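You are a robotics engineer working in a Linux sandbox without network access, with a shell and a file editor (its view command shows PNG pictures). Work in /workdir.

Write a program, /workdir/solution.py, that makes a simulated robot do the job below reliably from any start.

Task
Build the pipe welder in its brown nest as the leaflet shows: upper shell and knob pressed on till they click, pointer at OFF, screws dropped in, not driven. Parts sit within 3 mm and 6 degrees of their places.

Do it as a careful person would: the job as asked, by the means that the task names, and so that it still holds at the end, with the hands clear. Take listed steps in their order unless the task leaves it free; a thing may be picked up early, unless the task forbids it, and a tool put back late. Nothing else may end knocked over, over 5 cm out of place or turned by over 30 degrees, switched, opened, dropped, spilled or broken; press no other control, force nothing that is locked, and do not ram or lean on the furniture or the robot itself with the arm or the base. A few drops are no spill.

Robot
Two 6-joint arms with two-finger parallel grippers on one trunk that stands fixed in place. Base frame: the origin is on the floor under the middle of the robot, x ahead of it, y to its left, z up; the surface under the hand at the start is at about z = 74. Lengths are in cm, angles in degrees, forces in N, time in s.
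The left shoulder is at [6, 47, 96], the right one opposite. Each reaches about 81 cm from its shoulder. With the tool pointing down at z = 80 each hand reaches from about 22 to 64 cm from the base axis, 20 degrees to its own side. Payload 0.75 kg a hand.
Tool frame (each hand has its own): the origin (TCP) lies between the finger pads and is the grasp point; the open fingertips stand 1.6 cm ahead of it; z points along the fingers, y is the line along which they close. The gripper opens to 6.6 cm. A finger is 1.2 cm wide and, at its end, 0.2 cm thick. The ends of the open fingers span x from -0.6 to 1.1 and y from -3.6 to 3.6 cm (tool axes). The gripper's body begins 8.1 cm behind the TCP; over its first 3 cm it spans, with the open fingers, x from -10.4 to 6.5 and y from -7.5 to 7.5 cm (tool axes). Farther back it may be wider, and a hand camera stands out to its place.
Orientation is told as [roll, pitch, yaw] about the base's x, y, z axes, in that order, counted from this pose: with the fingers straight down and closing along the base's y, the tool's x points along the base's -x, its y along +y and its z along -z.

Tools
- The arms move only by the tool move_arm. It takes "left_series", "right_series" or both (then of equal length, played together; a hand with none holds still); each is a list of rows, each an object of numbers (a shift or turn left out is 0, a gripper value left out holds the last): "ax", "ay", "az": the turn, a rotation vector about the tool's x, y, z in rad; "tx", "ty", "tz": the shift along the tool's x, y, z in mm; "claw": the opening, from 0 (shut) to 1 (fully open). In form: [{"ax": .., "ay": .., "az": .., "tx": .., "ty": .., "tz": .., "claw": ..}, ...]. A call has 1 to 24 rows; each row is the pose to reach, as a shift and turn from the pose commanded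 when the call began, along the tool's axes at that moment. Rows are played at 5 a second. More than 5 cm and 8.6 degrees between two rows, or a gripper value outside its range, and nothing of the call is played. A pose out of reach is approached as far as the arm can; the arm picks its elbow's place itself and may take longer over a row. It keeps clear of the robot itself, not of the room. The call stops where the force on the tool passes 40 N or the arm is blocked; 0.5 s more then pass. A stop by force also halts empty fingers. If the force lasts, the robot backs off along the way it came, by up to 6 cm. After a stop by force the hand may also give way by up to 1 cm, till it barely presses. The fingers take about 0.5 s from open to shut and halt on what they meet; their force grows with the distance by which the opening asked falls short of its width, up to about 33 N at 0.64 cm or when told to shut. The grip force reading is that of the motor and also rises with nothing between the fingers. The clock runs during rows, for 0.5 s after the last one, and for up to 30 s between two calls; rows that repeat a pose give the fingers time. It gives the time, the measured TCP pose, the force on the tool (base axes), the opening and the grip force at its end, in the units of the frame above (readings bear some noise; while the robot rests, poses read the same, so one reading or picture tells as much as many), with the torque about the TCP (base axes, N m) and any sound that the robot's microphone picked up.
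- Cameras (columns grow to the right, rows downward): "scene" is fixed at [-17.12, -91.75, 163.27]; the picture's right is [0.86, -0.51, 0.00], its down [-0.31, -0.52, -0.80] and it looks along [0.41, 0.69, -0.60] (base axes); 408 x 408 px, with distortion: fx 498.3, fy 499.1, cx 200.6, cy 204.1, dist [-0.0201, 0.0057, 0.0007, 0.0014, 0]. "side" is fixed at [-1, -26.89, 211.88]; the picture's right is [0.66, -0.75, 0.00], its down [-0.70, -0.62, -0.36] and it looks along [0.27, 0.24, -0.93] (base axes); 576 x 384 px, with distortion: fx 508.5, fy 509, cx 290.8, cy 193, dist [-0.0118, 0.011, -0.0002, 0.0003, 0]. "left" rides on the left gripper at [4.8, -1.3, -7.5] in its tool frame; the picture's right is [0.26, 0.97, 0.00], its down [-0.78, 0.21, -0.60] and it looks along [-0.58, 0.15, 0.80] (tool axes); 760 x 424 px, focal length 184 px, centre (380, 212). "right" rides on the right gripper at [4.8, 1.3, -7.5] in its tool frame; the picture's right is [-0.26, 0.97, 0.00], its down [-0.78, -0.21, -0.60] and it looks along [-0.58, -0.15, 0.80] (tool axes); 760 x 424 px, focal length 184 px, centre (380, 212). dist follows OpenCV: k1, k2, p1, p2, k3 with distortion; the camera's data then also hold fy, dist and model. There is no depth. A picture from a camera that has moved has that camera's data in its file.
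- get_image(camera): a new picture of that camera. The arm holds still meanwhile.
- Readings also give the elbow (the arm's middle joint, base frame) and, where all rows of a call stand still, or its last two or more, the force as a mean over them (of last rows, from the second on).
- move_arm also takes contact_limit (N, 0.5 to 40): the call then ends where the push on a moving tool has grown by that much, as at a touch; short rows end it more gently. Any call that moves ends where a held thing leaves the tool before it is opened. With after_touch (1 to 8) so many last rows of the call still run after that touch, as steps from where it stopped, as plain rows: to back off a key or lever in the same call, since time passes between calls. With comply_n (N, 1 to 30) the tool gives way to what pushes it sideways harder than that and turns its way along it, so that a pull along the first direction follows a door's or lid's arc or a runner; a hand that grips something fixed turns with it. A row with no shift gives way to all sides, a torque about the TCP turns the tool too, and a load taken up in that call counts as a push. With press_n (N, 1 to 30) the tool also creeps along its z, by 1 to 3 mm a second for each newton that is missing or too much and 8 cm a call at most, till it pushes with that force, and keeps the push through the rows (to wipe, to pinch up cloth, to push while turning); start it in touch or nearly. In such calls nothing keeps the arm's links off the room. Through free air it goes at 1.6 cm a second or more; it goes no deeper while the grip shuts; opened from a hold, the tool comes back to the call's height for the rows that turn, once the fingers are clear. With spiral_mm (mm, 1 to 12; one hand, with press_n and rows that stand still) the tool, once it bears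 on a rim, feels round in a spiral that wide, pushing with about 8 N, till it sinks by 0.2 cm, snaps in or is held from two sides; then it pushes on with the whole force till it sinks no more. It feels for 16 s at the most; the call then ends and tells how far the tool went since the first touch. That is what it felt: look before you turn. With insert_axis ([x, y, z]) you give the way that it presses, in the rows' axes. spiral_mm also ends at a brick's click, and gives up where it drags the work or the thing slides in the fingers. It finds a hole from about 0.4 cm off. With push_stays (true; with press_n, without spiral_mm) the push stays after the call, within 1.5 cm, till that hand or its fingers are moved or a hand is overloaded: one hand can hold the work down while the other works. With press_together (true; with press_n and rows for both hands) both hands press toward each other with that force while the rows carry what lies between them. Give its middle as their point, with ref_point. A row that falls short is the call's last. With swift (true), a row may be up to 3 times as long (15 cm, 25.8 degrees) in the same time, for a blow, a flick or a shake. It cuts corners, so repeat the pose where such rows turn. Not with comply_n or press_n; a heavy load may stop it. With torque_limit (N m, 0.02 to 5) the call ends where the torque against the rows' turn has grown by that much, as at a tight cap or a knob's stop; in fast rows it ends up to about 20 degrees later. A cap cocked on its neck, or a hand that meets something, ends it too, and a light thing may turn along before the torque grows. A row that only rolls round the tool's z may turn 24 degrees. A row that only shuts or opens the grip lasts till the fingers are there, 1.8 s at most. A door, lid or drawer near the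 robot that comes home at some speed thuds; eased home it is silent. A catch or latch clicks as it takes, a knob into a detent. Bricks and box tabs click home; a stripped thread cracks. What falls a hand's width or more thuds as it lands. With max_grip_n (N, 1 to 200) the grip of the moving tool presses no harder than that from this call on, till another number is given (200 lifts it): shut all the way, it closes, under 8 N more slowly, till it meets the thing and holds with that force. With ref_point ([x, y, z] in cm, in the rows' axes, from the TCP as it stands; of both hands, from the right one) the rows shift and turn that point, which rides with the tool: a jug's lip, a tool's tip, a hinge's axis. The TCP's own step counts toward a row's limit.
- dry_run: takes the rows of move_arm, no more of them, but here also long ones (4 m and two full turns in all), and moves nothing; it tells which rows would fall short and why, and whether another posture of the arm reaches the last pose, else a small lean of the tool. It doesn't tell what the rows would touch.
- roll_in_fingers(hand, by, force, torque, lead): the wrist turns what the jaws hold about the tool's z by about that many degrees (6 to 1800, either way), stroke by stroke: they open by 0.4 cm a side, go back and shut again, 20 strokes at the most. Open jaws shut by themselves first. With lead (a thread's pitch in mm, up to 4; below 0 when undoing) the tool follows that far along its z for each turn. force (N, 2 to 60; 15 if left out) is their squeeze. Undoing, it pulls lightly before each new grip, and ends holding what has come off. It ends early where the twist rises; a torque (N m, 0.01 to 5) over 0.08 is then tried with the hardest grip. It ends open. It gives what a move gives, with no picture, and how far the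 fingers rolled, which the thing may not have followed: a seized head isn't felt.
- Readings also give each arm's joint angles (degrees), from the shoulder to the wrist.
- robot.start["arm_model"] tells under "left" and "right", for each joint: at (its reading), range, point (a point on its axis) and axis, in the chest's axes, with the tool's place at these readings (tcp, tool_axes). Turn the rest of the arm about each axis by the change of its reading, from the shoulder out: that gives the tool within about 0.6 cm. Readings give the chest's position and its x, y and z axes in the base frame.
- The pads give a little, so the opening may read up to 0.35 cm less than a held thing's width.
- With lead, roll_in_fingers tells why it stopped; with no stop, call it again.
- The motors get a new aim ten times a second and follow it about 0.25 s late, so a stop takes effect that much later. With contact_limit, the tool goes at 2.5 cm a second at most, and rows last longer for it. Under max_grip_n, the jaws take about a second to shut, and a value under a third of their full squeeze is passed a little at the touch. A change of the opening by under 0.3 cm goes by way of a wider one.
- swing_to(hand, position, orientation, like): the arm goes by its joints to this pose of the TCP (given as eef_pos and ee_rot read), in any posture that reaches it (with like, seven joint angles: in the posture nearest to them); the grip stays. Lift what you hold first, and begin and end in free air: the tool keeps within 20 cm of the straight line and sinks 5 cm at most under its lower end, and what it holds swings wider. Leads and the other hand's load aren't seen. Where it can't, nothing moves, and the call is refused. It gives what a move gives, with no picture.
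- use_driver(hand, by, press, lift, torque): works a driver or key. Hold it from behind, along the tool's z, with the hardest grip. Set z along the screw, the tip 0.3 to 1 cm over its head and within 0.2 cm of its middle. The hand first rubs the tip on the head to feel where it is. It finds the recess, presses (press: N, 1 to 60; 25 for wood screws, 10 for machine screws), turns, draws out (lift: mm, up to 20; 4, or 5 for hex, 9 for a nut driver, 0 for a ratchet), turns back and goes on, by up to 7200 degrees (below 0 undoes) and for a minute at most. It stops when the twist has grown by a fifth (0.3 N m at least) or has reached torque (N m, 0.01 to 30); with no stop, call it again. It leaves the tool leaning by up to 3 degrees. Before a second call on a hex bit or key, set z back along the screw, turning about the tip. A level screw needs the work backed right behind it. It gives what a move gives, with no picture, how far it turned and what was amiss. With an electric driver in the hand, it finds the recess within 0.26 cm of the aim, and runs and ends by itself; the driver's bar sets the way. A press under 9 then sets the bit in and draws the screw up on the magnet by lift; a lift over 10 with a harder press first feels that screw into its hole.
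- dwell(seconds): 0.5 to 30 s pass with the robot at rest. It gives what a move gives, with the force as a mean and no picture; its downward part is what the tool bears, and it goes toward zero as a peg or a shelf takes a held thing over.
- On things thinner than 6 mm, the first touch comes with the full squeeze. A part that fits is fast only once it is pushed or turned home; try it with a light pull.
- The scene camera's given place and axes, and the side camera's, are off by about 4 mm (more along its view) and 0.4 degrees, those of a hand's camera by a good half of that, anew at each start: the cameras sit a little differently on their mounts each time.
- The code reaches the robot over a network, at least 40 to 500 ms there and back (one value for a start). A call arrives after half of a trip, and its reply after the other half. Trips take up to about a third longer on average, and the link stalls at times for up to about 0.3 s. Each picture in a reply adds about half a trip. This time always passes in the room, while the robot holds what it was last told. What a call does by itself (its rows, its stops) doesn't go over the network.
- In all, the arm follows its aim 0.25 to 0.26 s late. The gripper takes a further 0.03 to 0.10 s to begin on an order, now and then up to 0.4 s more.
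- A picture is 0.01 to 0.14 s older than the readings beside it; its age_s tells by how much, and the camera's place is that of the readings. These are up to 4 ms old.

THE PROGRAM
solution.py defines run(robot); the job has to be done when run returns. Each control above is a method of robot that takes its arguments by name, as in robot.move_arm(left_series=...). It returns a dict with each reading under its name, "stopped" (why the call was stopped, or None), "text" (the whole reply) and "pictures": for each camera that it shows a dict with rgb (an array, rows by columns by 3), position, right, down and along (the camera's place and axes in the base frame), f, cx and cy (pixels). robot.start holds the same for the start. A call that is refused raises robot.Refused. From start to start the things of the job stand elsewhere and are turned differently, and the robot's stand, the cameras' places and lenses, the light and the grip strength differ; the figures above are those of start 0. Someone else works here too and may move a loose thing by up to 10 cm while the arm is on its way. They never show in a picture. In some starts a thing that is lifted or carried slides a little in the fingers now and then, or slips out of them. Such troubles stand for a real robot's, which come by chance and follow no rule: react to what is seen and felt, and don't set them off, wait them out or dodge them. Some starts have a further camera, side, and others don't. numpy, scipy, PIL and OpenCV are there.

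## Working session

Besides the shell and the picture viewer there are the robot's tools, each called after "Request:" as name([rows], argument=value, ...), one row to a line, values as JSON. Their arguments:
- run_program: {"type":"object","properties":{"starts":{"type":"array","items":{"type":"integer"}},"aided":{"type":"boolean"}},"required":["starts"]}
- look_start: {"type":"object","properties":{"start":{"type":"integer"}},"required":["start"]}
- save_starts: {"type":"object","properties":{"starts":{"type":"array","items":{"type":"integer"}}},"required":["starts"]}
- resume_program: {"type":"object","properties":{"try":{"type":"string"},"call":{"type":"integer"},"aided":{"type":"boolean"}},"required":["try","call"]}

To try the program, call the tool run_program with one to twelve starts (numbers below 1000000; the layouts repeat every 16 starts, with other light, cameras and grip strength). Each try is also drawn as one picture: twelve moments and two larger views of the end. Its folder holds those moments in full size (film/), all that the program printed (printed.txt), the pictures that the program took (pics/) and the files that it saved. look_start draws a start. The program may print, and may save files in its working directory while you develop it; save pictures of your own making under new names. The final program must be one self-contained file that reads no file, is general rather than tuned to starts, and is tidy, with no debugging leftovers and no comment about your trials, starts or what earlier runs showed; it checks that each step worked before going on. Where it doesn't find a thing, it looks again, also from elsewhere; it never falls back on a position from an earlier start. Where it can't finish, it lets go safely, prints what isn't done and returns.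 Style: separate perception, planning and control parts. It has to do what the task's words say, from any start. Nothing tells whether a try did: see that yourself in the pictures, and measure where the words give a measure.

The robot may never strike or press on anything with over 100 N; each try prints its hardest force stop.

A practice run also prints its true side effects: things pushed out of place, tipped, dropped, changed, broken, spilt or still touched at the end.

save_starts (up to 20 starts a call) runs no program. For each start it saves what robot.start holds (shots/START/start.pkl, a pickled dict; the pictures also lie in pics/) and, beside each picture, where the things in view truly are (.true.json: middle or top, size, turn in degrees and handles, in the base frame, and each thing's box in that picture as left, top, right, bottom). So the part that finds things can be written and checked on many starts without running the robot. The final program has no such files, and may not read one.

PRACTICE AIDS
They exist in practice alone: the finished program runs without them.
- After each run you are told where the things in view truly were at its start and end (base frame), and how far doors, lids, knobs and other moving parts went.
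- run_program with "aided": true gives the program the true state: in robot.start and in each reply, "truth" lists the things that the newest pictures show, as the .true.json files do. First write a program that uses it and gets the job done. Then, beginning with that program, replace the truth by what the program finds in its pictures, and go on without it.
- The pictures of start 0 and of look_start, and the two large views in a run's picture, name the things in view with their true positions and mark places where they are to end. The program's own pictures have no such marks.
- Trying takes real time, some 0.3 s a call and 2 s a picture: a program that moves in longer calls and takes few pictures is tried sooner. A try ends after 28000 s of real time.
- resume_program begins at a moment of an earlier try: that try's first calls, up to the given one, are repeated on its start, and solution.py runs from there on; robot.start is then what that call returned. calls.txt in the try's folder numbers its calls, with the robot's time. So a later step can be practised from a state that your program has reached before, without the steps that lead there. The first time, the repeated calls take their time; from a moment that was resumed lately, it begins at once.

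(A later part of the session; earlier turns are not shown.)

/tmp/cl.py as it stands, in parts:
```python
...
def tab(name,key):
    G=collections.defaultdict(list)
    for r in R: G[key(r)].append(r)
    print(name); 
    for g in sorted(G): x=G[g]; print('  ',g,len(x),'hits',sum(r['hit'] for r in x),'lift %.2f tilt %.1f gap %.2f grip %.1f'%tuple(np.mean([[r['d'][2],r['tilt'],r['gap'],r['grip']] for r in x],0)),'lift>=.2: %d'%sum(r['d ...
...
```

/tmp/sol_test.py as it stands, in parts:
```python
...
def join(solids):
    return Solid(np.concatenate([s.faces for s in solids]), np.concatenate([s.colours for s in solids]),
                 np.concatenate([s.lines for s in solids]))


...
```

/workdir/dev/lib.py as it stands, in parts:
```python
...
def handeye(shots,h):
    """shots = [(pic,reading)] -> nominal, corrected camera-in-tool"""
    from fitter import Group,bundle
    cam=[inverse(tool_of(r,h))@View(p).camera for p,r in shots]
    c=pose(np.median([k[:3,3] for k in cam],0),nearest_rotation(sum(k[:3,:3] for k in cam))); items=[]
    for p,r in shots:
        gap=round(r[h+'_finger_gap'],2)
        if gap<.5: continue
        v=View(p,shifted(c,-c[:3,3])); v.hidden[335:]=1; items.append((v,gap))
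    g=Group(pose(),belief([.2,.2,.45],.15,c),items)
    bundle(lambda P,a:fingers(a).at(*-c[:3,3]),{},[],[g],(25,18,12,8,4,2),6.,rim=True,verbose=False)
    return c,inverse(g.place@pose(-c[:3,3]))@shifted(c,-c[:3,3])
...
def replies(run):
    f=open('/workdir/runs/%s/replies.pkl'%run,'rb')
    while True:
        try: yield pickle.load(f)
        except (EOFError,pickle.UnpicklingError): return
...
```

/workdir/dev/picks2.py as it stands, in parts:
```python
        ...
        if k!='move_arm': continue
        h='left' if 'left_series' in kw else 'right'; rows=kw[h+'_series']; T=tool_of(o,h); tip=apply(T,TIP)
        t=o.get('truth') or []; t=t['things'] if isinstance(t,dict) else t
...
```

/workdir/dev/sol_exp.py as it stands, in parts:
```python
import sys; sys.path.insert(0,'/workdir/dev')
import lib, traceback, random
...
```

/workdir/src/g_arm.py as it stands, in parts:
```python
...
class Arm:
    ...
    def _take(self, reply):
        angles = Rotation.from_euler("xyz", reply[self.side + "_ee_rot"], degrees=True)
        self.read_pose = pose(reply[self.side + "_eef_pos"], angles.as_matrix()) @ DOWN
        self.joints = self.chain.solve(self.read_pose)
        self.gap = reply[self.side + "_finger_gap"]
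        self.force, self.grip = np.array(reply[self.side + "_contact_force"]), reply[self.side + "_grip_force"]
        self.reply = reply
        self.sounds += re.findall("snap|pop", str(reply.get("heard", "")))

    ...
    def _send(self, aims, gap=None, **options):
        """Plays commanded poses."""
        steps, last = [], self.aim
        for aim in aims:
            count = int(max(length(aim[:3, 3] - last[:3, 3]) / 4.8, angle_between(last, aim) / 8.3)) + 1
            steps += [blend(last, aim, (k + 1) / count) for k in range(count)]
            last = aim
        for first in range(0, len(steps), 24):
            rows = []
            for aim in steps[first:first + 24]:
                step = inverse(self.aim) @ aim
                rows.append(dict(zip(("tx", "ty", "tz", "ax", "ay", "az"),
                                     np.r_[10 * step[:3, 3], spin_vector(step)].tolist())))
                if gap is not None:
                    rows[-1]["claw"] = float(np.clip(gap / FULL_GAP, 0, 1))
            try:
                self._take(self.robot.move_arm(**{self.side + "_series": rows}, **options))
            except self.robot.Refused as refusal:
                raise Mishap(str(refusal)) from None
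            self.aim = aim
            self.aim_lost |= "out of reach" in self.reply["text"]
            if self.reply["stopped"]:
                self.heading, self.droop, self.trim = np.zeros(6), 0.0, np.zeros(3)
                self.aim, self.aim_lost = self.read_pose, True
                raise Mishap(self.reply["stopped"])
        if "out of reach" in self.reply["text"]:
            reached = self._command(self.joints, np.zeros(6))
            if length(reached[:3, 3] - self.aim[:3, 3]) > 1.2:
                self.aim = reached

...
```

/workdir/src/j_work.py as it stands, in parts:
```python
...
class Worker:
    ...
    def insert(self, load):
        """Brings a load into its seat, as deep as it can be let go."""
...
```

```bash
cd /workdir; cat >> /tmp/cl.py <<'EOF'
EOF
python - <<'EOF'
import sys; sys.path.insert(0,'/tmp')
from cl import *
tab('force',lambda r:int(np.digitize(r['grip'],[8,10,12,14,17,22,28])))
tab('run,v',lambda r:(r['run'],r['v']==3))
EOF
for s in 69 71 73 75 77 79; do echo "== $s"; grep -v -E " look | measure | held | open | shows " runs/033_start$s/log.txt | sed -n '/STEP upper/,$p' | grep -E "ATTEMPT|DEVDROP|MISHAP|TRUTH|STEP|upright|litter|PLAN|rod|seated|CRASH|Error|grip" | cut -c1-120 | awk '{printf "%s | ", $0} /MISHAP|STEP/{print ""}' | sed 's/ c[0-9]* / /g; s/screw /s/g' | cut -c1-900; done
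```

```text
force
   0 63 hits 2 lift 0.05 tilt 3.0 gap 0.47 grip 5.9 lift>=.2: 4
   1 28 hits 0 lift 0.07 tilt 2.4 gap 0.50 grip 8.8 lift>=.2: 1
   2 54 hits 1 lift 0.06 tilt 1.8 gap 0.45 grip 11.2 lift>=.2: 3
   3 94 hits 0 lift 0.06 tilt 2.5 gap 0.46 grip 13.3 lift>=.2: 1
   4 140 hits 1 lift 0.06 tilt 2.4 gap 0.46 grip 14.8 lift>=.2: 3
   5 34 hits 0 lift 0.06 tilt 2.5 gap 0.48 grip 17.6 lift>=.2: 1
   6 72 hits 2 lift 0.06 tilt 2.3 gap 0.42 grip 26.0 lift>=.2: 3
   7 64 hits 4 lift 0.06 tilt 2.8 gap 0.42 grip 32.8 lift>=.2: 1
run,v
   ('68', False) 71 hits 1 lift 0.05 tilt 2.0 gap 0.43 grip 23.0 lift>=.2: 2
   ('68', True) 11 hits 0 lift 0.05 tilt 1.5 gap 0.47 grip 8.9 lift>=.2: 0
   ('70', False) 83 hits 1 lift 0.04 tilt 2.4 gap 0.45 grip 16.6 lift>=.2: 1
   ('70', True) 13 hits 0 lift 0.05 tilt 2.0 gap 0.48 grip 7.5 lift>=.2: 1
   ('72', False) 100 hits 1 lift 0.08 tilt 2.8 gap 0.43 grip 22.3 lift>=.2: 2
   ('72', True) 21 hits 0 lift 0.06 tilt 2.9 gap 0.47 grip 8.3 lift>=.2: 0
   ('74', False) 58 hits 3 lift 0.06 tilt 2.2 gap 0.46 grip 17.4 lift>=.2: 3
   ('74', True) 13 hits 0 lift 0.06 tilt 2.5 gap 0.48 grip 7.0 lift>=.2: 0
   ('76', False) 77 hits 2 lift 0.07 tilt 2.3 gap 0.45 grip 15.1 lift>=.2: 4
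   ('76', True) 15 hits 0 lift 0.03 tilt 2.4 gap 0.50 grip 5.3 lift>=.2: 0
   ('78', False) 73 hits 2 lift 0.08 tilt 2.9 gap 0.46 grip 14.7 lift>=.2: 3
   ('78', True) 14 hits 0 lift 0.06 tilt 2.9 gap 0.50 grip 7.0 lift>=.2: 1
== 69
185 STEP upper shell True cpu 11.19  | 
185 ATTEMPT s5 0  | 185 PLAN s5 right 0.55 16 0 True 8.97  | 198 grip s5 0.48 13.50 1.40  | 207 DEVDROP [10.79 7.63 7.17]  | 209 MISHAP the s5 slipped out  | 
209 ATTEMPT s5 1  | 216 upright [0.04] [11.88 7.62 1.38] 0.00  | 216 litter 0.28 [9.37 5.76 1.22] 67.02  | 225 upright [0.05 0.15 0.04] [13.50 3.46 4.26] 0.00  | 225 litter 0.16 [13.63 1.66 5.06] 87.14  | 234 upright [-0.03 0.14 -0.03] [7.00 13.52 1.76] 0.00  | 234 litter 0.37 [9.10 14.04 0.62] 113.95  | 246 upright [0.22 0.15 0.09 0.07 0.00] [23.88 11.62 1.98] 0.00  | 246 litter 0.51 [11.16 12.41 0.22] 87.14  | 257 upright [0.42] [11.12 12.25 1.38] 0.00  | 257 litter 0.74 [11.16 12.43 0.22] 87.14  | 257 PLAN s5 right 0.55 90 0 False 45.90  | 277 grip s5 0.40 8.50 6.90  | 278 ATTEMPT s5 2  | 292 upright [0.49] [11.00 12.00 1.38] 0.00  | 292 litter 0.70 [11.12 12.50 0.22] 87.14  | 292 PLAN s5 right 0.55 90 0 False 55.85  | 309 grip s5 0.40 32.70 1.40  | 324 ATTEMPT s5 3  | 336 upright [0.07] [24.88 -4.62 1.38] 0.00  | 336 litter 0.76 [23.93 -5.20 0.22] 87.14  | 336 PLAN s5 right 0.55 52 0
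384 ATTEMPT s1 0  | 384 PLAN s1 left 0.55 32 0 True 17.82  | 402 grip s1 0.44 11.80 0.70  | 408 DEVDROP [-6.63 13.36 5.41]  | 410 MISHAP the s1 slipped out  | 
410 ATTEMPT s1 1  | 418 upright [-0.00 0.09 -0.01] [-7.00 13.52 1.76] 0.00  | 418 litter 0.36 [-8.78 12.43 0.62] 87.14  | 431 upright [0.17 0.32 0.19] [3.49 4.93 4.26] 0.02  | 431 litter 0.36 [5.26 5.28 4.96] 111.89  | 441 upright [-0.05 0.03 -0.07] [-7.00 13.52 1.76] 0.00  | 441 litter 0.45 [-9.61 13.49 0.62] 101.57  | 453 upright [0.36 0.21 0.29 0.13 -0.03] [3.88 6.00 2.38] 0.00  | 453 litter 0.48 [-16.48 6.67 1.23] 60.32  | 500 upright [0.07 0.15 0.00 0.02 -0.09] [3.49 4.93 4.26] 0.02  | 500 litter 0.65 [-27.04 13.00 3.70] 87.14  | 521 upright [0.25] [-25.88 13.00 4.86] 0.00  | 521 litter 0.56 [-26.84 13.91 3.73] 87.14  | 521 PLAN s1 left 0.55 32 0 True 38.95  | 539 grip s1 0.28 0.00 1.10  | 539 MISHAP the fingers missed the s1  | 
539 ATTEMPT s1 2  | 552 upright [0.24] [-25.38 15.12 1.38] 0.00  | 552 litter 0.61 [-26.24 13.96 3.73] 87.14  | 552 PLAN s1 left 0.55 90 0 False 38.23  | 571 grip s1 0.12 0.20 4.00  | 571 MISHAP the fingers missed the s1  | 
571 ATTEMPT s1 3  | 581 upright [0.28] [-26.12 13.12 4.86] 0.00  | 581 litter 0.57 [-26.27 13.95 3.73] 87.14  | 581 PLAN s1 left 0.55 90 0 False 48.23  | 596 grip s1 0.28 0.10 1.20  | 596 MISHAP the fingers missed the s1  | 
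596 ATTEMPT s1 4  | 607 upright [0.31] [-25.75 13.25 4.86] 0.00  | 607 litter 0.57 [-27.46 13.00 3.70] 72.70  | 607 PLAN s1 left 0.55 32 0 True 56.19  | 620 grip s1 0.12 0.00 0.20  | 620 MISHAP the fingers missed the s1  | 
620 ATTEMPT s1 5  | 633 upright [0.24] [-26.62 12.62 4.86] 0.00  | 633 litter 0.58 [-26.32 13.93 3.73] 87.14  | 633 PLAN s1 left 0.55 90 0 False 63.23  | 653 grip s1 0.16 0.10 1.60  | 653 MISHAP the fingers missed the s1  | 
653 TRUTH s1 [0.05 8.57 -2.56] yaw 0 tilt 0  | 653 STEP s1 False cpu 49.08  | 
660 ATTEMPT s2 0  | 660 PLAN s2 left 0.55 32 0 True 17.95  | 674 grip s2 0.44 11.20 -0.10  | 683 rod 0.44 [-0.02 0.03] 1.44 1.10 #32 | 686 DEVDROP [2.18 0.01 7.42]  | 690 rod 0.44 [0.03 -0.37] 1.32 11.77 #34 | 701 rod 0.44 [-0.02 0.15] 1.40 2.00 #36 | 716 rod 0.44 [-0.02 0.05] 1.38 6.09 #38 | 730 rod 0.44 [-0.10 0.01] 1.38 4.09 #40 | 747 seated 0.65  | 747 TRUTH s2 [0.05 -0.03 -0.08] yaw -1 tilt 0  | 747 STEP s2 True cpu 50.93  | 
747 ATTEMPT s3 0  | 747 PLAN s3 right 0.55 24 0 True 17.18  | 768 grip s3 0.40 33.10 1.40  | 776 DEVDROP [1.06 2.79 7.07]  | 778 MISHAP the s3 slipped out  | 
778 ATTEMPT s3 1  | 
== 71
129 STEP upper shell True cpu 8.32  | 
129 ATTEMPT s1 0  | 129 PLAN s1 left 0.55 24 0 True 13.34  | 149 grip s1 0.47 17.20 0.00  | 155 DEVDROP [-7.02 13.45 5.72]  | 157 MISHAP the s1 slipped out  | 
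157 ATTEMPT s1 1  | 165 upright [0.00 0.10 -0.03] [-7.00 13.52 1.76] 0.00  | 165 litter 0.78 [-7.99 10.92 0.22] 87.14  | 165 PLAN s1 left 0.55 90 0 False 46.91  | 190 grip s1 0.44 14.50 4.80  | 214 ATTEMPT s1 2  | 226 upright [0.17] [-25.62 -8.00 1.38] 0.00  | 226 litter 0.86 [-26.12 -6.88 0.22] 87.14  | 226 PLAN s1 left 0.55 46 0 True 53.29  | 243 grip s1 0.49 18.00 3.70  | 256 rod 0.47 [0.28 0.08] 1.44 7.01 #17 | 277 rod 0.47 [-0.10 0.03] 1.38 4.23 #19 | 294 rod 0.47 [-0.10 0.02] 1.36 2.63 #21 | 310 rod 0.47 [-0.05 0.01] 1.33 1.24 #23 | 332 seated 0.53  | 332 TRUTH s1 [-0.10 -0.19 -0.02] yaw 3 tilt 5  | 332 STEP s1 True cpu 13.04  | 
332 ATTEMPT s2 0  | 332 PLAN s2 left 0.55 24 0 True 13.40  | 343 grip s2 0.44 14.10 0.30  | 351 rod 0.44 [-0.02 0.03] 1.44 1.26 #27 | 354 DEVDROP [4.22 -0.06 7.91]  | 356 MISHAP the s2 slipped out  | 
356 ATTEMPT s2 1  | 365 upright [0.87 0.23 0.22] [4.38 0.00 6.21] 0.00  | 365 PLAN s2 right 0.55 16 0 True 18.92  | 380 grip s2 0.47 17.20 0.50  | 387 rod 0.47 [0.13 0.14] 1.38 4.63 #30 | 400 rod 0.47 [0.00 0.04] 1.41 0.66 #32 | 413 rod 0.47 [-0.05 0.08] 1.37 4.11 #34 | 426 rod 0.47 [0.05 0.14] 1.42 0.98 #36 | 438 rod 0.47 [-0.05 -0.03] 1.37 3.61 #38 | 457 seated 0.56  | 457 TRUTH s2 [-0.01 0.05 -0.07] yaw 5 tilt 0  | 457 STEP s2 True cpu 16.40  | 
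457 ATTEMPT s3 0  | 457 PLAN s3 left 0.55 32 0 True 18.39  | 477 grip s3 0.46 17.70 1.50  | 486 DEVDROP [1.37 2.40 7.28]  | 487 MISHAP the s3 slipped out  | 
487 ATTEMPT s3 1  | 496 upright [0.15] [-0.75 3.38 2.38] 0.00  | 496 litter 0.76 [0.12 3.78 1.22] 87.14  | 496 MISHAP no hand can take the s3 as it lies  | 
496 ATTEMPT s3 2  | 509 upright [0.20] [-1.25 3.25 2.45] 0.00  | 509 litter 0.89 [0.21 3.78 1.22] 87.14  | 509 MISHAP no hand can take the s3 as it lies  | 
509 ATTEMPT s3 3  | 521 upright [0.20] [-1.12 3.12 2.45] 0.00  | 521 litter 0.92 [0.19 3.78 1.22] 87.14  | 521 MISHAP no hand can take the s3 as it lies  | 
521 ATTEMPT s3 4  | 534 upright [0.21] [-1.25 3.25 2.45] 0.00  | 534 litter 0.89 [0.16 3.75 1.22] 87.14  | 534 MISHAP no hand can take the s3 as it lies  | 
534 ATTEMPT s3 5  | 546 upright [0.22] [-1.12 2.62 2.45] 0.00  | 546 litter 0.87 [0.20 3.67 1.22] 87.14  | 546 MISHAP no hand can take the s3 as it lies  | 
546 TRUTH s3 [1.08 5.09 -0.07] yaw 5 tilt 0  | 546 STEP s3 False cpu 25.84  | 
554 ATTEMPT s4 0  | 554 PLAN s4 right 0.55 32 0 True 18.41  | 568 grip s4 0.44 14.50 -0.50  | 573 DEVDROP [3.48 13.55 5.78]  | 575 MISHAP the s4 slipped out  | 
575 ATTEMPT s4 1  | 584 upright [0.32 0.79 0.59] [3.50 13.52 1.76] 0.00  | 584 PLAN s4 right 0.55 32 0 True 28.41  | 596 grip s4 0.44 14.30 0.40  | 605 rod 0.44 [0.02 0.09] 1.40 2.96 #44 | 627 seated 0.65  | 627 TRUTH s4 [0.02 -0.04 -0.05] yaw -4 tilt 0  | 627 STEP s4 True cpu 28.27  | 
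627 ATTEMPT s5 0  | 627 PLAN s5 right 0.55 24 0 True 13.93  | 639 grip s5 0.44 15.00 0.70  | 647 rod 0.44 [0.00 0.09] 1.43 3.09 #48 | 651 DEVDROP [12.37 3.14 7.52]  | 653 MISHAP the s5 slipped out  | 
653 ATTEMPT s5 1  | 662 upright [0.03 0.15 0.06] [13.47 3.44 4.25] 0.01  | 662 litter 0.22 [13.60 1.82 5.05] 87.14  | 670 upright [0.01 0.17 0.04] [13.47 3.44 4.25] 0.01  | 670 litter 0.22 [14.71 2.27 5.05] 87.14  | 680 upright [0.00 0.07 0.00] [7.00 13.52 1.76] 0.00  | 680 litter 0.38 [8.26 11.66 0.22] 87.14  | 694 upright [0.32 0.17 0.02 0.08 0.00] [17.25 13.75 2.83] 0.00  | 694 litter 0.75 [7.28 -4.94 1.22] 87.14  | 705 upright [0.09] [6.25 -4.25 2.38] 0.00  | 705 litter 0.82 [7.21 -4.91 1.22] 87.14  | 705 PLAN s5 right 0.30 90 0 False 45.81  | 723 grip s5 0.00 26.00 0.70  | 723 MISHAP the fingers missed the s5  | 
723 ATTEMPT s5 2  | 733 upright [-0.03] [5.00 -5.88 2.38] 0.00  | 733 litter 0.68 [7.41 -4.76 1.22] 87.14  | 733 PLAN s5 right 0.30 90 0 False 55.85  | 755 grip s5 0.10 33.50 4.70  | 755 MISHAP the fingers missed the s5  | 
755 ATTEMPT s5 3  | 766 upright [0.08] [6.88 -3.75 2.38] 0.00  | 766 litter 0.70 [7.70 -4.67 1.22] 87.14  | 766 PLAN s5 right 0.30 90 0 False 65.85  | 782 grip s5 0.10 33.10 0.60  | 782 MISHAP the fingers missed the s5  | 
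782 ATTEMPT s5 4  | 
== 73
185 STEP upper shell True cpu 10.92  | 
185 ATTEMPT s2 0  | 185 PLAN s2 right 0.55 16 0 True 8.91  | 197 grip s2 0.45 9.60 0.20  | 206 rod 0.45 [-0.03 -0.06] 1.29 1.56 #19 | 210 DEVDROP [1.88 0.12 7.75]  | 212 MISHAP the s2 slipped out  | 
212 ATTEMPT s2 1  | 220 upright [0.71 0.16 0.16] [1.75 0.12 6.23] 0.00  | 220 PLAN s2 right 0.55 16 0 True 19.03  | 231 grip s2 0.42 23.00 -0.10  | 238 rod 0.45 [0.00 0.01] 1.32 0.43 #22 | 256 seated 0.56  | 256 TRUTH s2 [-0.09 0.11 -0.06] yaw 2 tilt 1  | 256 STEP s2 True cpu 13.24  | 
256 ATTEMPT s3 0  | 256 PLAN s3 right 0.55 16 0 True 9.28  | 270 grip s3 0.45 10.00 0.10  | 278 DEVDROP [1.20 2.24 7.08]  | 280 MISHAP the s3 slipped out  | 
280 ATTEMPT s3 1  | 289 upright [0.19] [1.25 1.25 5.83] 0.00  | 289 litter 0.61 [-0.50 0.98 1.22] 87.14  | 289 PLAN s3 right 0.55 70 0 False 39.19  | 306 grip s3 0.42 22.30 1.20  | 327 ATTEMPT s3 2  | 337 upright [0.07] [19.88 -1.88 1.38] 0.00  | 337 litter 0.80 [19.88 -2.97 0.22] 87.14  | 337 PLAN s3 right 0.55 52 0 True 61.75  | 353 grip s3 0.47 22.30 1.90  | 363 rod 0.49 [0.05 0.11] 1.29 5.33 #28 | 399 rod 0.49 [0.05 0.13] 1.23 6.68 #30 | 436 rod 0.49 [0.00 0.12] 1.08 6.93 #32 | 473 rod 0.49 [0.10 0.08] 1.34 5.76 #34 | 509 rod 0.49 [-0.02 0.13] 1.23 6.78 #36 | 546 rod 0.49 [0.07 0.13] 1.19 6.87 #38 | 578 rod 0.49 [-0.27 0.20] 0.50 5.45 #40 | 616 rod 0.49 [0.00 0.19] 0.94 12.25 #42 | 657 rod 0.49 [0.09 0.25] 0.91 12.56 #44 | 697 rod 0.45 [0.16 0.22] 1.14 11.57 #46 | 738 rod 0.45 [0.25 0.21] 1.21 11.66 #48 | 779 rod 0.45 [0.18 0.21] 1.05 12.28 #50 | 
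== 75
204 STEP upper shell True cpu 10.20  | 
204 ATTEMPT s3 0  | 204 PLAN s3 right 0.55 16 0 True 8.98  | 217 grip s3 0.46 10.60 1.70  | 227 DEVDROP [1.07 2.53 7.35]  | 229 MISHAP the s3 slipped out  | 
229 ATTEMPT s3 1  | 238 upright [0.21] [1.25 1.25 5.83] 0.00  | 238 litter 0.40 [-0.80 3.77 1.22] 87.14  | 247 upright [0.12 0.16 0.11] [1.98 -4.88 4.26] 0.00  | 247 litter 0.29 [2.56 -5.68 1.22] 87.14  | 257 upright [-0.04 0.11 -0.03] [0.00 13.52 1.76] 0.00  | 257 litter 0.32 [2.38 13.62 1.90] 87.14  | 269 upright [0.28 0.15 0.05 0.08 -0.04] [16.12 6.00 2.38] 0.00  | 269 litter 0.66 [-9.04 3.59 1.22] 87.14  | 280 upright [0.20] [-9.88 1.88 2.38] 0.00  | 280 litter 0.79 [-9.07 3.55 1.22] 87.14  | 280 PLAN s3 left 0.30 70 0 False 55.00  | 304 grip s3 0.10 24.90 0.80  | 304 MISHAP the fingers missed the s3  | 
304 ATTEMPT s3 2  | 320 upright [0.09] [-10.62 3.25 3.43] 0.00  | 320 litter 0.83 [-8.90 3.57 1.22] 87.14  | 320 PLAN s3 left 0.30 70 0 False 64.62  | 343 grip s3 0.10 25.20 0.90  | 343 MISHAP the fingers missed the s3  | 
343 ATTEMPT s3 3  | 359 upright [0.08] [-10.62 3.12 3.43] 0.00  | 359 litter 0.85 [-8.91 3.57 1.22] 87.14  | 359 PLAN s3 left 0.30 70 0 False 75.12  | 383 grip s3 0.12 24.50 0.30  | 383 MISHAP the fingers missed the s3  | 
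383 ATTEMPT s3 4  | 399 upright [0.13] [-10.62 3.25 3.43] 0.00  | 399 litter 0.88 [-8.81 3.60 1.22] 87.14  | 399 PLAN s3 left 0.30 70 0 False 85.14  | 421 grip s3 0.10 24.60 1.30  | 421 MISHAP the fingers missed the s3  | 
421 ATTEMPT s3 5  | 438 upright [0.12] [-10.62 3.12 3.43] 0.00  | 438 litter 0.82 [-8.81 3.50 1.22] 87.14  | 438 PLAN s3 right 0.30 90 0 False 74.37  | 466 grip s3 0.00 19.60 4.80  | 466 MISHAP the fingers missed the s3  | 
466 TRUTH s3 [-11.08 8.47 -3.06] yaw -4 tilt 86  | 466 STEP s3 False cpu 26.16  | 
473 ATTEMPT s4 0  | 473 PLAN s4 right 0.55 16 0 True 8.99  | 488 grip s4 0.48 13.30 -0.70  | 494 DEVDROP [3.49 13.55 6.01]  | 496 MISHAP the s4 slipped out  | 
496 ATTEMPT s4 1  | 504 upright [0.27 0.72 0.55] [3.50 13.52 1.76] 0.00  | 504 PLAN s4 right 0.55 16 0 True 18.99  | 520 grip s4 0.44 11.00 -0.30  | 529 rod 0.46 [0.00 -0.03] 1.44 0.54 #26 | 555 seated 0.52  | 555 TRUTH s4 [-0.06 -0.01 -0.06] yaw 1 tilt 0  | 555 STEP s4 True cpu 28.61  | 
555 ATTEMPT s5 0  | 555 PLAN s5 right 0.55 16 0 True 8.96  | 568 grip s5 0.46 24.90 -0.30  | 576 rod 0.48 [-0.02 -0.02] 1.41 0.83 #30 | 580 DEVDROP [14.74 3.31 7.76]  | 582 MISHAP the s5 slipped out  | 
582 ATTEMPT s5 1  | 590 upright [0.75 0.29 0.18] [14.75 3.25 6.21] 0.00  | 590 PLAN s5 right 0.55 16 0 True 18.96  | 607 grip s5 0.48 10.70 -0.30  | 615 rod 0.48 [0.05 0.03] 1.45 1.39 #33 | 630 rod 0.48 [0.02 0.06] 1.46 1.83 #35 | 643 rod 0.48 [-0.05 0.04] 1.46 0.82 #37 | 662 seated 0.56  | 662 TRUTH s5 [-8.66 -8.48 -0.05] yaw 2 tilt 0  | 662 STEP s5 True cpu 31.76  | 
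662 ATTEMPT s1 0  | 662 PLAN s1 right 0.55 24 0 True 13.71  | 677 grip s1 0.44 10.90 0.60  | 687 DEVDROP [-0.60 8.37 6.97]  | 689 MISHAP the s1 slipped out  | 
689 ATTEMPT s1 1  | 698 upright [0.14] [-0.75 7.62 1.38] 0.00  | 698 litter 0.65 [-0.26 8.38 0.57] 70.12  | 698 PLAN s1 right 0.30 70 0 False 50.67  | 717 grip s1 0.10 25.30 1.30  | 717 MISHAP the fingers missed the s1  | 
717 ATTEMPT s1 2  | 732 upright [0.17] [0.00 6.38 2.38] 0.00  | 732 litter 0.72 [-0.19 8.28 0.66] 66.51  | 732 PLAN s1 right 0.30 70 0 False 71.63  | 752 grip s1 0.10 24.40 1.40  | 752 MISHAP the fingers missed the s1  | 
752 ATTEMPT s1 3  | 767 upright [0.16] [0.13 6.50 2.38] 0.00  | 767 litter 0.71 [-0.10 8.31 0.65] 64.45  | 767 PLAN s1 right 0.30 70 0 False 82.97  | 790 grip s1 0.12 24.70 2.40  | 790 MISHAP the fingers missed the s1  | 
790 ATTEMPT s1 4  | 
== 77
143 STEP upper shell True cpu 7.10  | 
143 ATTEMPT s4 0  | 143 PLAN s4 left 0.55 16 0 True 10.35  | 153 grip s4 0.44 22.00 0.40  | 158 DEVDROP [3.66 13.78 6.14]  | 160 MISHAP the s4 slipped out  | 
160 ATTEMPT s4 1  | 168 upright [0.03 0.13 -0.03] [3.50 13.52 1.76] 0.00  | 168 litter 0.31 [1.07 13.66 1.90] 87.14  | 176 upright [0.09 0.13 0.06] [4.88 -4.99 4.26] 0.00  | 176 litter 0.45 [3.42 -4.90 5.06] 87.14  | 186 upright [-0.01 0.08 0.00] [3.50 13.52 1.76] 0.00  | 186 litter 0.38 [1.07 13.86 1.90] 87.14  | 197 upright [0.40 0.09 -0.04] [-6.87 13.25 3.06] 0.00  | 197 litter 0.72 [2.44 9.62 0.22] 87.14  | 208 upright [0.04] [1.50 10.25 1.38] 0.00  | 208 litter 0.84 [2.43 9.66 0.22] 87.14  | 208 PLAN s4 left 0.55 70 0 False 51.29  | 236 grip s4 0.41 21.80 5.50  | 256 ATTEMPT s4 2  | 268 upright [0.16] [-21.25 -3.88 1.38] 0.00  | 268 litter 0.92 [-21.72 -2.75 0.22] 87.14  | 268 PLAN s4 left 0.55 46 0 True 53.59  | 287 grip s4 0.51 11.20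 7.90  | 297 rod 0.51 [-0.07 0.01] 1.40 1.56 #17 | 318 seated 0.60  | 318 TRUTH s4 [-0.08 -0.04 -0.05] yaw 0 tilt 0  | 318 STEP s4 True cpu 17.87  | 
318 ATTEMPT s5 0  | 318 PLAN s5 left 0.55 24 0 True 13.37  | 330 grip s5 0.48 11.30 -0.30  | 337 ATTEMPT s5 1  | 347 upright [0.53 0.77 0.65] [7.00 13.52 1.76] 0.00  | 347 PLAN s5 left 0.55 24 0 True 23.38  | 360 grip s5 0.37 6.80 0.30  | 363 MISHAP stopped in row 1 (left hand): the force on the tool passed its limit at 40 N (the readings are from afte | 
363 ATTEMPT s5 2  | 374 upright [0.34 0.22 0.59] [6.20 13.42 2.21] 0.00  | 374 PLAN s5 left 0.55 24 0 True 33.29  | 387 grip s5 0.51 13.80 1.10  | 392 ATTEMPT s5 3  | 402 upright [0.42 0.19 0.57] [6.20 13.52 2.01] 0.00  | 402 PLAN s5 left 0.55 24 0 True 43.29  | 414 MISHAP stopped in row 1 (left hand): the force on the tool passed its limit at 40 N (the readings are from afte | 
414 ATTEMPT s5 4  | 425 upright [0.40 0.21 0.52] [6.30 13.52 2.21] 0.00  | 425 litter 0.45 [7.52 13.74 1.90] 87.14  | 438 upright [0.04 0.16 0.05] [13.59 3.36 4.25] 0.04  | 438 litter 0.26 [13.04 4.12 4.98] 72.70  | 450 upright [0.60 0.19 0.13 0.10 0.55] [6.38 13.25 3.06] 0.00  | 461 upright [0.57 0.17 0.52] [6.62 13.25 3.06] 0.00  | 461 PLAN s5 left 0.55 40 0 True 52.88  | 479 grip s5 0.48 11.90 -0.30  | 483 ATTEMPT s5 5  | 494 upright [0.40 0.19 0.52] [6.30 13.42 2.21] 0.00  | 494 litter 0.47 [7.50 13.87 1.90] 87.14  | 507 upright [0.06 0.18 0.09] [13.59 3.36 4.25] 0.04  | 507 litter 0.16 [11.72 3.44 5.05] 87.14  | 519 upright [0.65 0.19 0.13 0.09 0.52] [6.38 13.38 3.06] 0.00  | 530 upright [0.57 0.13 0.52] [6.62 13.25 3.06] 0.00  | 530 PLAN s5 left 0.55 24 0 True 58.29  | 548 grip s5 0.44 22.10 0.10  | 549 TRUTH s5 [-7.33 9.94 -1.56] yaw -2 tilt 7  | 549 STEP s5 False cpu 34.35  | 
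557 ATTEMPT s1 0  | 557 PLAN s1 left 0.55 16 0 True 8.95  | 573 grip s1 0.51 12.10 0.30  | 581 rod 0.51 [-0.05 0.01] 1.45 1.36 #27 | 584 DEVDROP [4.58 4.97 7.73]  | 586 MISHAP the s1 slipped out  | 
586 ATTEMPT s1 1  | 594 upright [0.14 0.19 0.15] [3.53 4.97 4.25] 0.01  | 594 litter 0.29 [3.22 5.22 5.06] 87.14  | 603 upright [0.16 0.21 0.15] [3.53 4.97 4.25] 0.01  | 603 litter 0.26 [1.95 5.48 4.81] 99.00  | 612 upright [0.08 0.07 -0.02] [-4.62 13.25 3.06] 0.00  | 612 litter 0.36 [-8.78 14.40 0.62] 87.14  | 625 upright [0.46 0.18 0.06 0.05 0.00] [6.25 13.25 3.06] 0.00  | 625 litter 0.82 [12.04 12.10 0.22] 87.14  | 636 upright [0.05] [9.62 11.62 1.38] 0.00  | 636 litter 0.85 [12.00 12.06 0.22] 87.14  | 636 PLAN s1 right 0.55 90 0 False 45.35  | 668 grip s1 0.37 22.70 5.00  | 688 ATTEMPT s1 2  | 696 upright [0.03] [33.50 -2.25 1.38] 0.00  | 696 litter 0.93 [34.00 -3.21 0.22] 87.14  | 696 PLAN s1 right 0.55 52 0 True 61.29  | 713 grip s1 0.51 11.50 1.30  | 722 rod 0.51 [0.27 0.04] 1.42 5.96 #31 | 739 rod 0.51 [-0.05 -0.00] 1.42 1.41 #33 | 755 rod 0.48 [-0.05 -0.01] 1.40 3.79 #35 | 770 r
== 79
157 STEP upper shell True cpu 7.04  | 
157 ATTEMPT s5 0  | 157 PLAN s5 right 0.55 24 0 True 13.65  | 171 grip s5 0.44 14.80 -0.20  | 179 rod 0.44 [-0.02 -0.04] 1.40 1.24 #15 | 183 DEVDROP [12.03 3.49 7.83]  | 186 MISHAP the s5 slipped out  | 
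186 ATTEMPT s5 1  | 195 upright [0.74 0.18 0.12] [12.12 3.50 6.20] 0.00  | 195 PLAN s5 right 0.55 16 0 True 18.93  | 205 grip s5 0.44 14.40 0.40  | 213 rod 0.44 [0.00 -0.02] 1.42 0.48 #18 | 233 seated 0.54  | 233 TRUTH s5 [-0.10 0.15 -0.04] yaw 3 tilt 0  | 233 STEP s5 True cpu 9.13  | 
233 ATTEMPT s1 0  | 233 PLAN s1 left 0.55 24 0 True 13.35  | 254 grip s1 0.47 17.60 -0.40  | 263 DEVDROP [-0.47 8.31 7.02]  | 265 MISHAP the s1 slipped out  | 
265 ATTEMPT s1 1  | 274 upright [0.35] [-0.38 8.38 1.38] 0.00  | 274 litter 0.33 [-0.29 9.04 0.22] 87.14  | 283 upright [-0.02 0.22 0.07] [3.53 4.95 4.24] 0.02  | 283 litter 0.40 [5.74 4.40 5.24] 94.35  | 293 upright [0.00 0.08 -0.03] [-7.00 13.52 1.76] 0.00  | 293 litter 0.36 [-8.85 14.03 0.62] 87.14  | 306 upright [0.54 0.18 0.04 0.07 -0.03] [-0.38 8.38 1.38] 0.00  | 306 litter 0.45 [-9.70 13.56 0.62] 107.76  | 353 upright [0.35 0.13 0.01 0.07 0.00] [22.25 32.25 1.38] 0.00  | 353 litter 0.58 [-28.58 7.10 3.90] 87.14  | 374 upright [0.03] [-30.00 9.00 5.06] 0.00  | 374 litter 0.46 [-28.31 5.46 3.90] 87.14  | 420 upright [0.32 0.14 0.01 0.07 0.00] [22.25 30.62 1.38] 0.00  | 420 litter 0.57 [-27.43 4.06 3.90] 87.14  | 440 upright [0.20] [-28.12 3.38 5.09] 0.00  | 440 litter 0.52 [-28.61 5.64 3.90] 87.14  | 440 PLAN s1 left 0.55 40 0 True 45.16  | 459 MISHAP the fingers don't get round the
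459 ATTEMPT s1 2  | 471 upright [0.39] [-29.88 3.50 5.09] 0.00  | 471 litter 0.51 [-28.12 3.84 4.21] 78.88  | 471 PLAN s1 left 0.55 24 0 True 34.85  | 495 grip s1 0.13 0.10 6.00  | 495 MISHAP the fingers missed the s1  | 
495 ATTEMPT s1 3  | 509 upright [0.18] [-28.25 3.38 5.09] 0.00  | 509 litter 0.58 [-29.41 3.75 3.93] 74.76  | 509 PLAN s1 left 0.55 24 0 True 50.06  | 531 grip s1 0.16 0.10 6.30  | 531 MISHAP the fingers missed the s1  | 
531 ATTEMPT s1 4  | 544 upright [0.12] [-30.63 4.00 5.09] 0.00  | 544 litter 0.61 [-28.95 3.34 4.28] 69.09  | 544 PLAN s1 left 0.55 24 0 True 52.93  | 559 grip s1 0.26 0.10 -1.30  | 559 MISHAP the fingers missed the s1  | 
559 ATTEMPT s1 5  | 571 upright [0.22] [-30.00 3.25 5.09] 0.00  | 571 litter 0.58 [-29.97 4.15 3.90] 87.14  | 571 PLAN s1 left 0.55 40 0 True 70.15  | 588 grip s1 0.88 20.50 8.60  | 588 MISHAP the fingers missed the s1  | 
588 TRUTH s1 [-0.04 8.55 -2.54] yaw 0 tilt 0  | 588 STEP s1 False cpu 45.44  | 
597 ATTEMPT s2 0  | 597 PLAN s2 left 0.55 24 0 True 13.40  | 611 grip s2 0.44 14.70 -0.10  | 616 DEVDROP [-3.52 13.58 6.18]  | 618 MISHAP the s2 slipped out  | 
618 ATTEMPT s2 1  | 627 upright [0.00 0.07 -0.04] [-3.50 13.52 1.76] 0.00  | 627 litter 0.27 [-0.71 13.54 1.94] 51.04  | 636 upright [-0.00 0.19 0.01] [3.09 0.18 4.24] 0.02  | 636 litter 0.15 [3.05 -0.25 5.04] 87.14  | 646 upright [0.17 0.08 0.00] [-1.12 13.12 3.06] 0.00  | 646 litter 0.82 [-3.25 10.88 0.22] 87.14  | 646 PLAN s2 left 0.55 52 0 True 72.35  | 668 grip s2 0.47 17.50 1.30  | 684 rod 0.47 [-0.19 0.05] 1.12 4.40 #29 | 707 seated 0.31  | 707 ATTEMPT s2 2  | 717 upright [0.07 0.64 0.48] [3.09 0.13 4.25] 0.01  | 717 TRUTH s2 [0.01 -0.03 -0.05] yaw 6 tilt 0  | 717 STEP s2 True cpu 51.43  | 
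717 ATTEMPT s3 0  | 717 PLAN s3 left 0.55 32 0 True 18.24  | 731 grip s3 0.39 32.90 0.10  | 740 rod 0.44 [-0.02 0.29] 1.48 9.95 #33 | 744 DEVDROP [0.67 -5.17 7.66]  | 746 MISHAP the s3 slipped out  | 
746 ATTEMPT s3 1  | 755 upright [0.18 0.14 0.09] [0.50 -3.62 2.38] 0.00  | 755 litter 0.32 [0.21 -3.52 1.22] 87.14  | 765 upright [0.33 0.05 0.00] [1.62 12.75 3.06] 0.00  | 765 litter 0.24 [2.36 13.50 1.90] 87.14  | 779 upright [0.46 0.20 0.17] [-0.38 8.38 1.38] 0.00  | 779 litter 0.54 [-1.80 -11.23 0.22] 87.14  | 791 upright [0.04] [-1.50 -10.12 1.38] 0.00  | 791 litter 0.68 [-1.78 -11.25 0.22] 87.14  | 791 PLAN s3 left 0.55 90 0 False 33.18  | 810 grip s3 0.47 17.20 0.50  | 831 ATTEMPT s3 2  | 
```

```bash
cd /workdir; python - <<'EOF'
import sys; sys.path.insert(0,'/tmp'); sys.path.insert(0,'/workdir/dev')
from cl import *
for run in ('68','70','74'):
    print(run,' '.join('%d:%.0f%s'%(r['v'],r['grip'],'*'*r['hit']) for r in R if r['run']==run))
from lib import *
for run in ('033_start69','033_start73','033_start75','033_start79','032_start58','032_start61'):
    prev=None; out=[]
    for k,kw,o in replies(run):
        if k!='move_arm' or o is None: continue
        h='left' if 'left_series' in kw else 'right'; rows=kw[h+'_series']
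        c=rows[-1].get('claw')
        if prev: out[-1]+='>%.0f/%.2f'%(o[h+'_grip_force'],o[h+'_finger_gap']); prev=None
        if c is not None and 0.005<c<0.04 and len(rows)==1 and o[h+'_finger_gap']>.3:
            out.append('%s %.2f:%.0f/%.2f(%.1fs)'%(h[0],c*6.6,o[h+'_grip_force'],o[h+'_finger_gap'],o['clock']-clock)); prev=1
        clock=o['clock']
    print(run,'  '.join(out))
EOF
```

```text
68 2:26 1:26 0:26 3:7 2:26 1:26 0:26 0:26 2:26 2:27 0:26 2:26 2:26 3:6 1:26 2:26 3:10 0:26 1:26 0:26 1:26 2:26 0:26 3:7 0:26 2:26 0:26 2:26 0:26 1:26 3:6 2:26 1:8 2:26 0:26 2:26 3:9 2:26 0:26 0:26 3:7 2:26 1:26 0:26 2:26 0:26 1:26 0:26 2:26 2:26 0:26 1:26 2:26 0:26 2:26 2:26 0:26 3:6 1:26 0:26 0:26 2:26* 1:15 2:14 0:14 0:13 2:14 1:14 2:13 0:26 2:14 3:7 1:14 0:14 3:7 2:14 0:13 1:15 3:26 0:14 0:14 2:14
70 0:34* 1:15 2:14 0:14 0:14 3:6 3:6 1:16 2:14 0:14 2:14 2:14 0:14 3:6 1:15 2:14 2:17 1:17 3:9 2:17 0:18 0:33 2:14 2:14 1:16 0:14 2:17 2:18 1:18 0:18 0:18 0:34 3:7 2:14 2:14 1:15 3:7 2:14 0:14 0:15 2:14 0:17 0:17 3:10 2:17 2:17 2:15 1:14 2:14 0:15 0:14 0:15 0:15 1:15 2:15 2:14 2:15 3:6 0:14 2:14 0:14 1:19 3:9 2:18 0:18 2:17 2:16 2:14 1:16 0:14 0:15 1:19 0:33 3:9 0:17 2:17 0:14 1:16 0:14 2:15 2:14 0:18 2:17 0:33 2:14 3:7 2:15 0:14 0:14 3:6 2:14 1:18 2:17 3:9 0:17 2:17
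74 0:33 2:33 0:34* 1:13 0:33 2:15 0:15 3:8 0:33 2:14 2:14 3:9 1:16 3:6 0:12 2:15* 3:6 2:11 2:11 0:11 1:11* 2:15 0:32 2:14 3:8 1:16 2:14 3:9 1:14 0:32 2:14 0:14 1:16 2:14 3:8 0:33 2:14 0:33 1:15 2:14 3:8 1:15 0:14 2:34 0:11 3:4 1:11 0:12 2:11 0:11 3:6 0:11 1:13 0:11 2:11 2:12 0:12 3:5 0:12 1:12 2:12 1:13 2:11 0:12 2:12 3:6 0:33 0:33 2:14 3:8 2:33
033_start69 r 0.20:14/0.48(1.1s)>15/0.48  r 0.20:8/0.40(0.8s)>0/0.16  r 0.20:33/0.40(0.8s)>11/0.44  r 0.20:15/0.48(1.5s)>15/0.48  l 0.20:12/0.44(1.5s)>12/0.44  l 0.20:11/0.44(1.1s)>11/0.44  l 0.15:33/0.40(1.0s)>15/0.44  r 0.20:33/0.40(0.8s)>12/0.44
033_start73 r 0.14:10/0.45(1.5s)>10/0.45  r 0.14:23/0.42(1.0s)>10/0.45  r 0.15:10/0.45(1.6s)>10/0.45  r 0.15:22/0.42(1.0s)>10/0.45  r 0.15:22/0.47(1.0s)>12/0.49
033_start75 r 0.17:11/0.46(1.6s)>10/0.46  r 0.17:13/0.48(1.4s)>13/0.48  r 0.17:11/0.44(1.2s)>11/0.46  r 0.17:25/0.46(0.9s)>13/0.48  r 0.17:11/0.48(1.7s)>11/0.48  r 0.17:11/0.44(1.7s)>11/0.44
033_start79 r 0.20:15/0.44(1.8s)>15/0.44  r 0.20:14/0.44(1.9s)>14/0.44  l 0.20:18/0.47(1.7s)>18/0.47  l 0.20:20/0.88(1.1s)>0/1.35  l 0.20:15/0.44(1.3s)>15/0.44  l 0.20:18/0.47(1.2s)>18/0.47  l 0.20:33/0.39(0.9s)>15/0.44  l 0.20:17/0.47(1.6s)>18/0.47
032_start58 l 0.19:14/0.49(1.7s)>14/0.49  l 0.19:10/0.43(1.4s)>11/0.43  l 0.19:15/0.49(1.6s)>14/0.49  l 0.19:15/0.46(1.9s)>10/0.36  l 0.19:14/0.53(1.7s)>16/0.53  l 0.19:26/0.40(1.3s)>13/0.46  r 0.19:12/0.46(1.8s)>11/0.46  r 0.19:12/0.43(1.7s)>12/0.46
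032_start61 l 0.20:14/0.50(1.6s)>14/0.50  l 0.20:16/0.50(1.6s)>15/0.47  l 0.20:33/0.43(1.1s)>14/0.43  l 0.20:14/0.43(1.6s)>14/0.43  l 0.20:15/0.47(1.6s)>15/0.47
```

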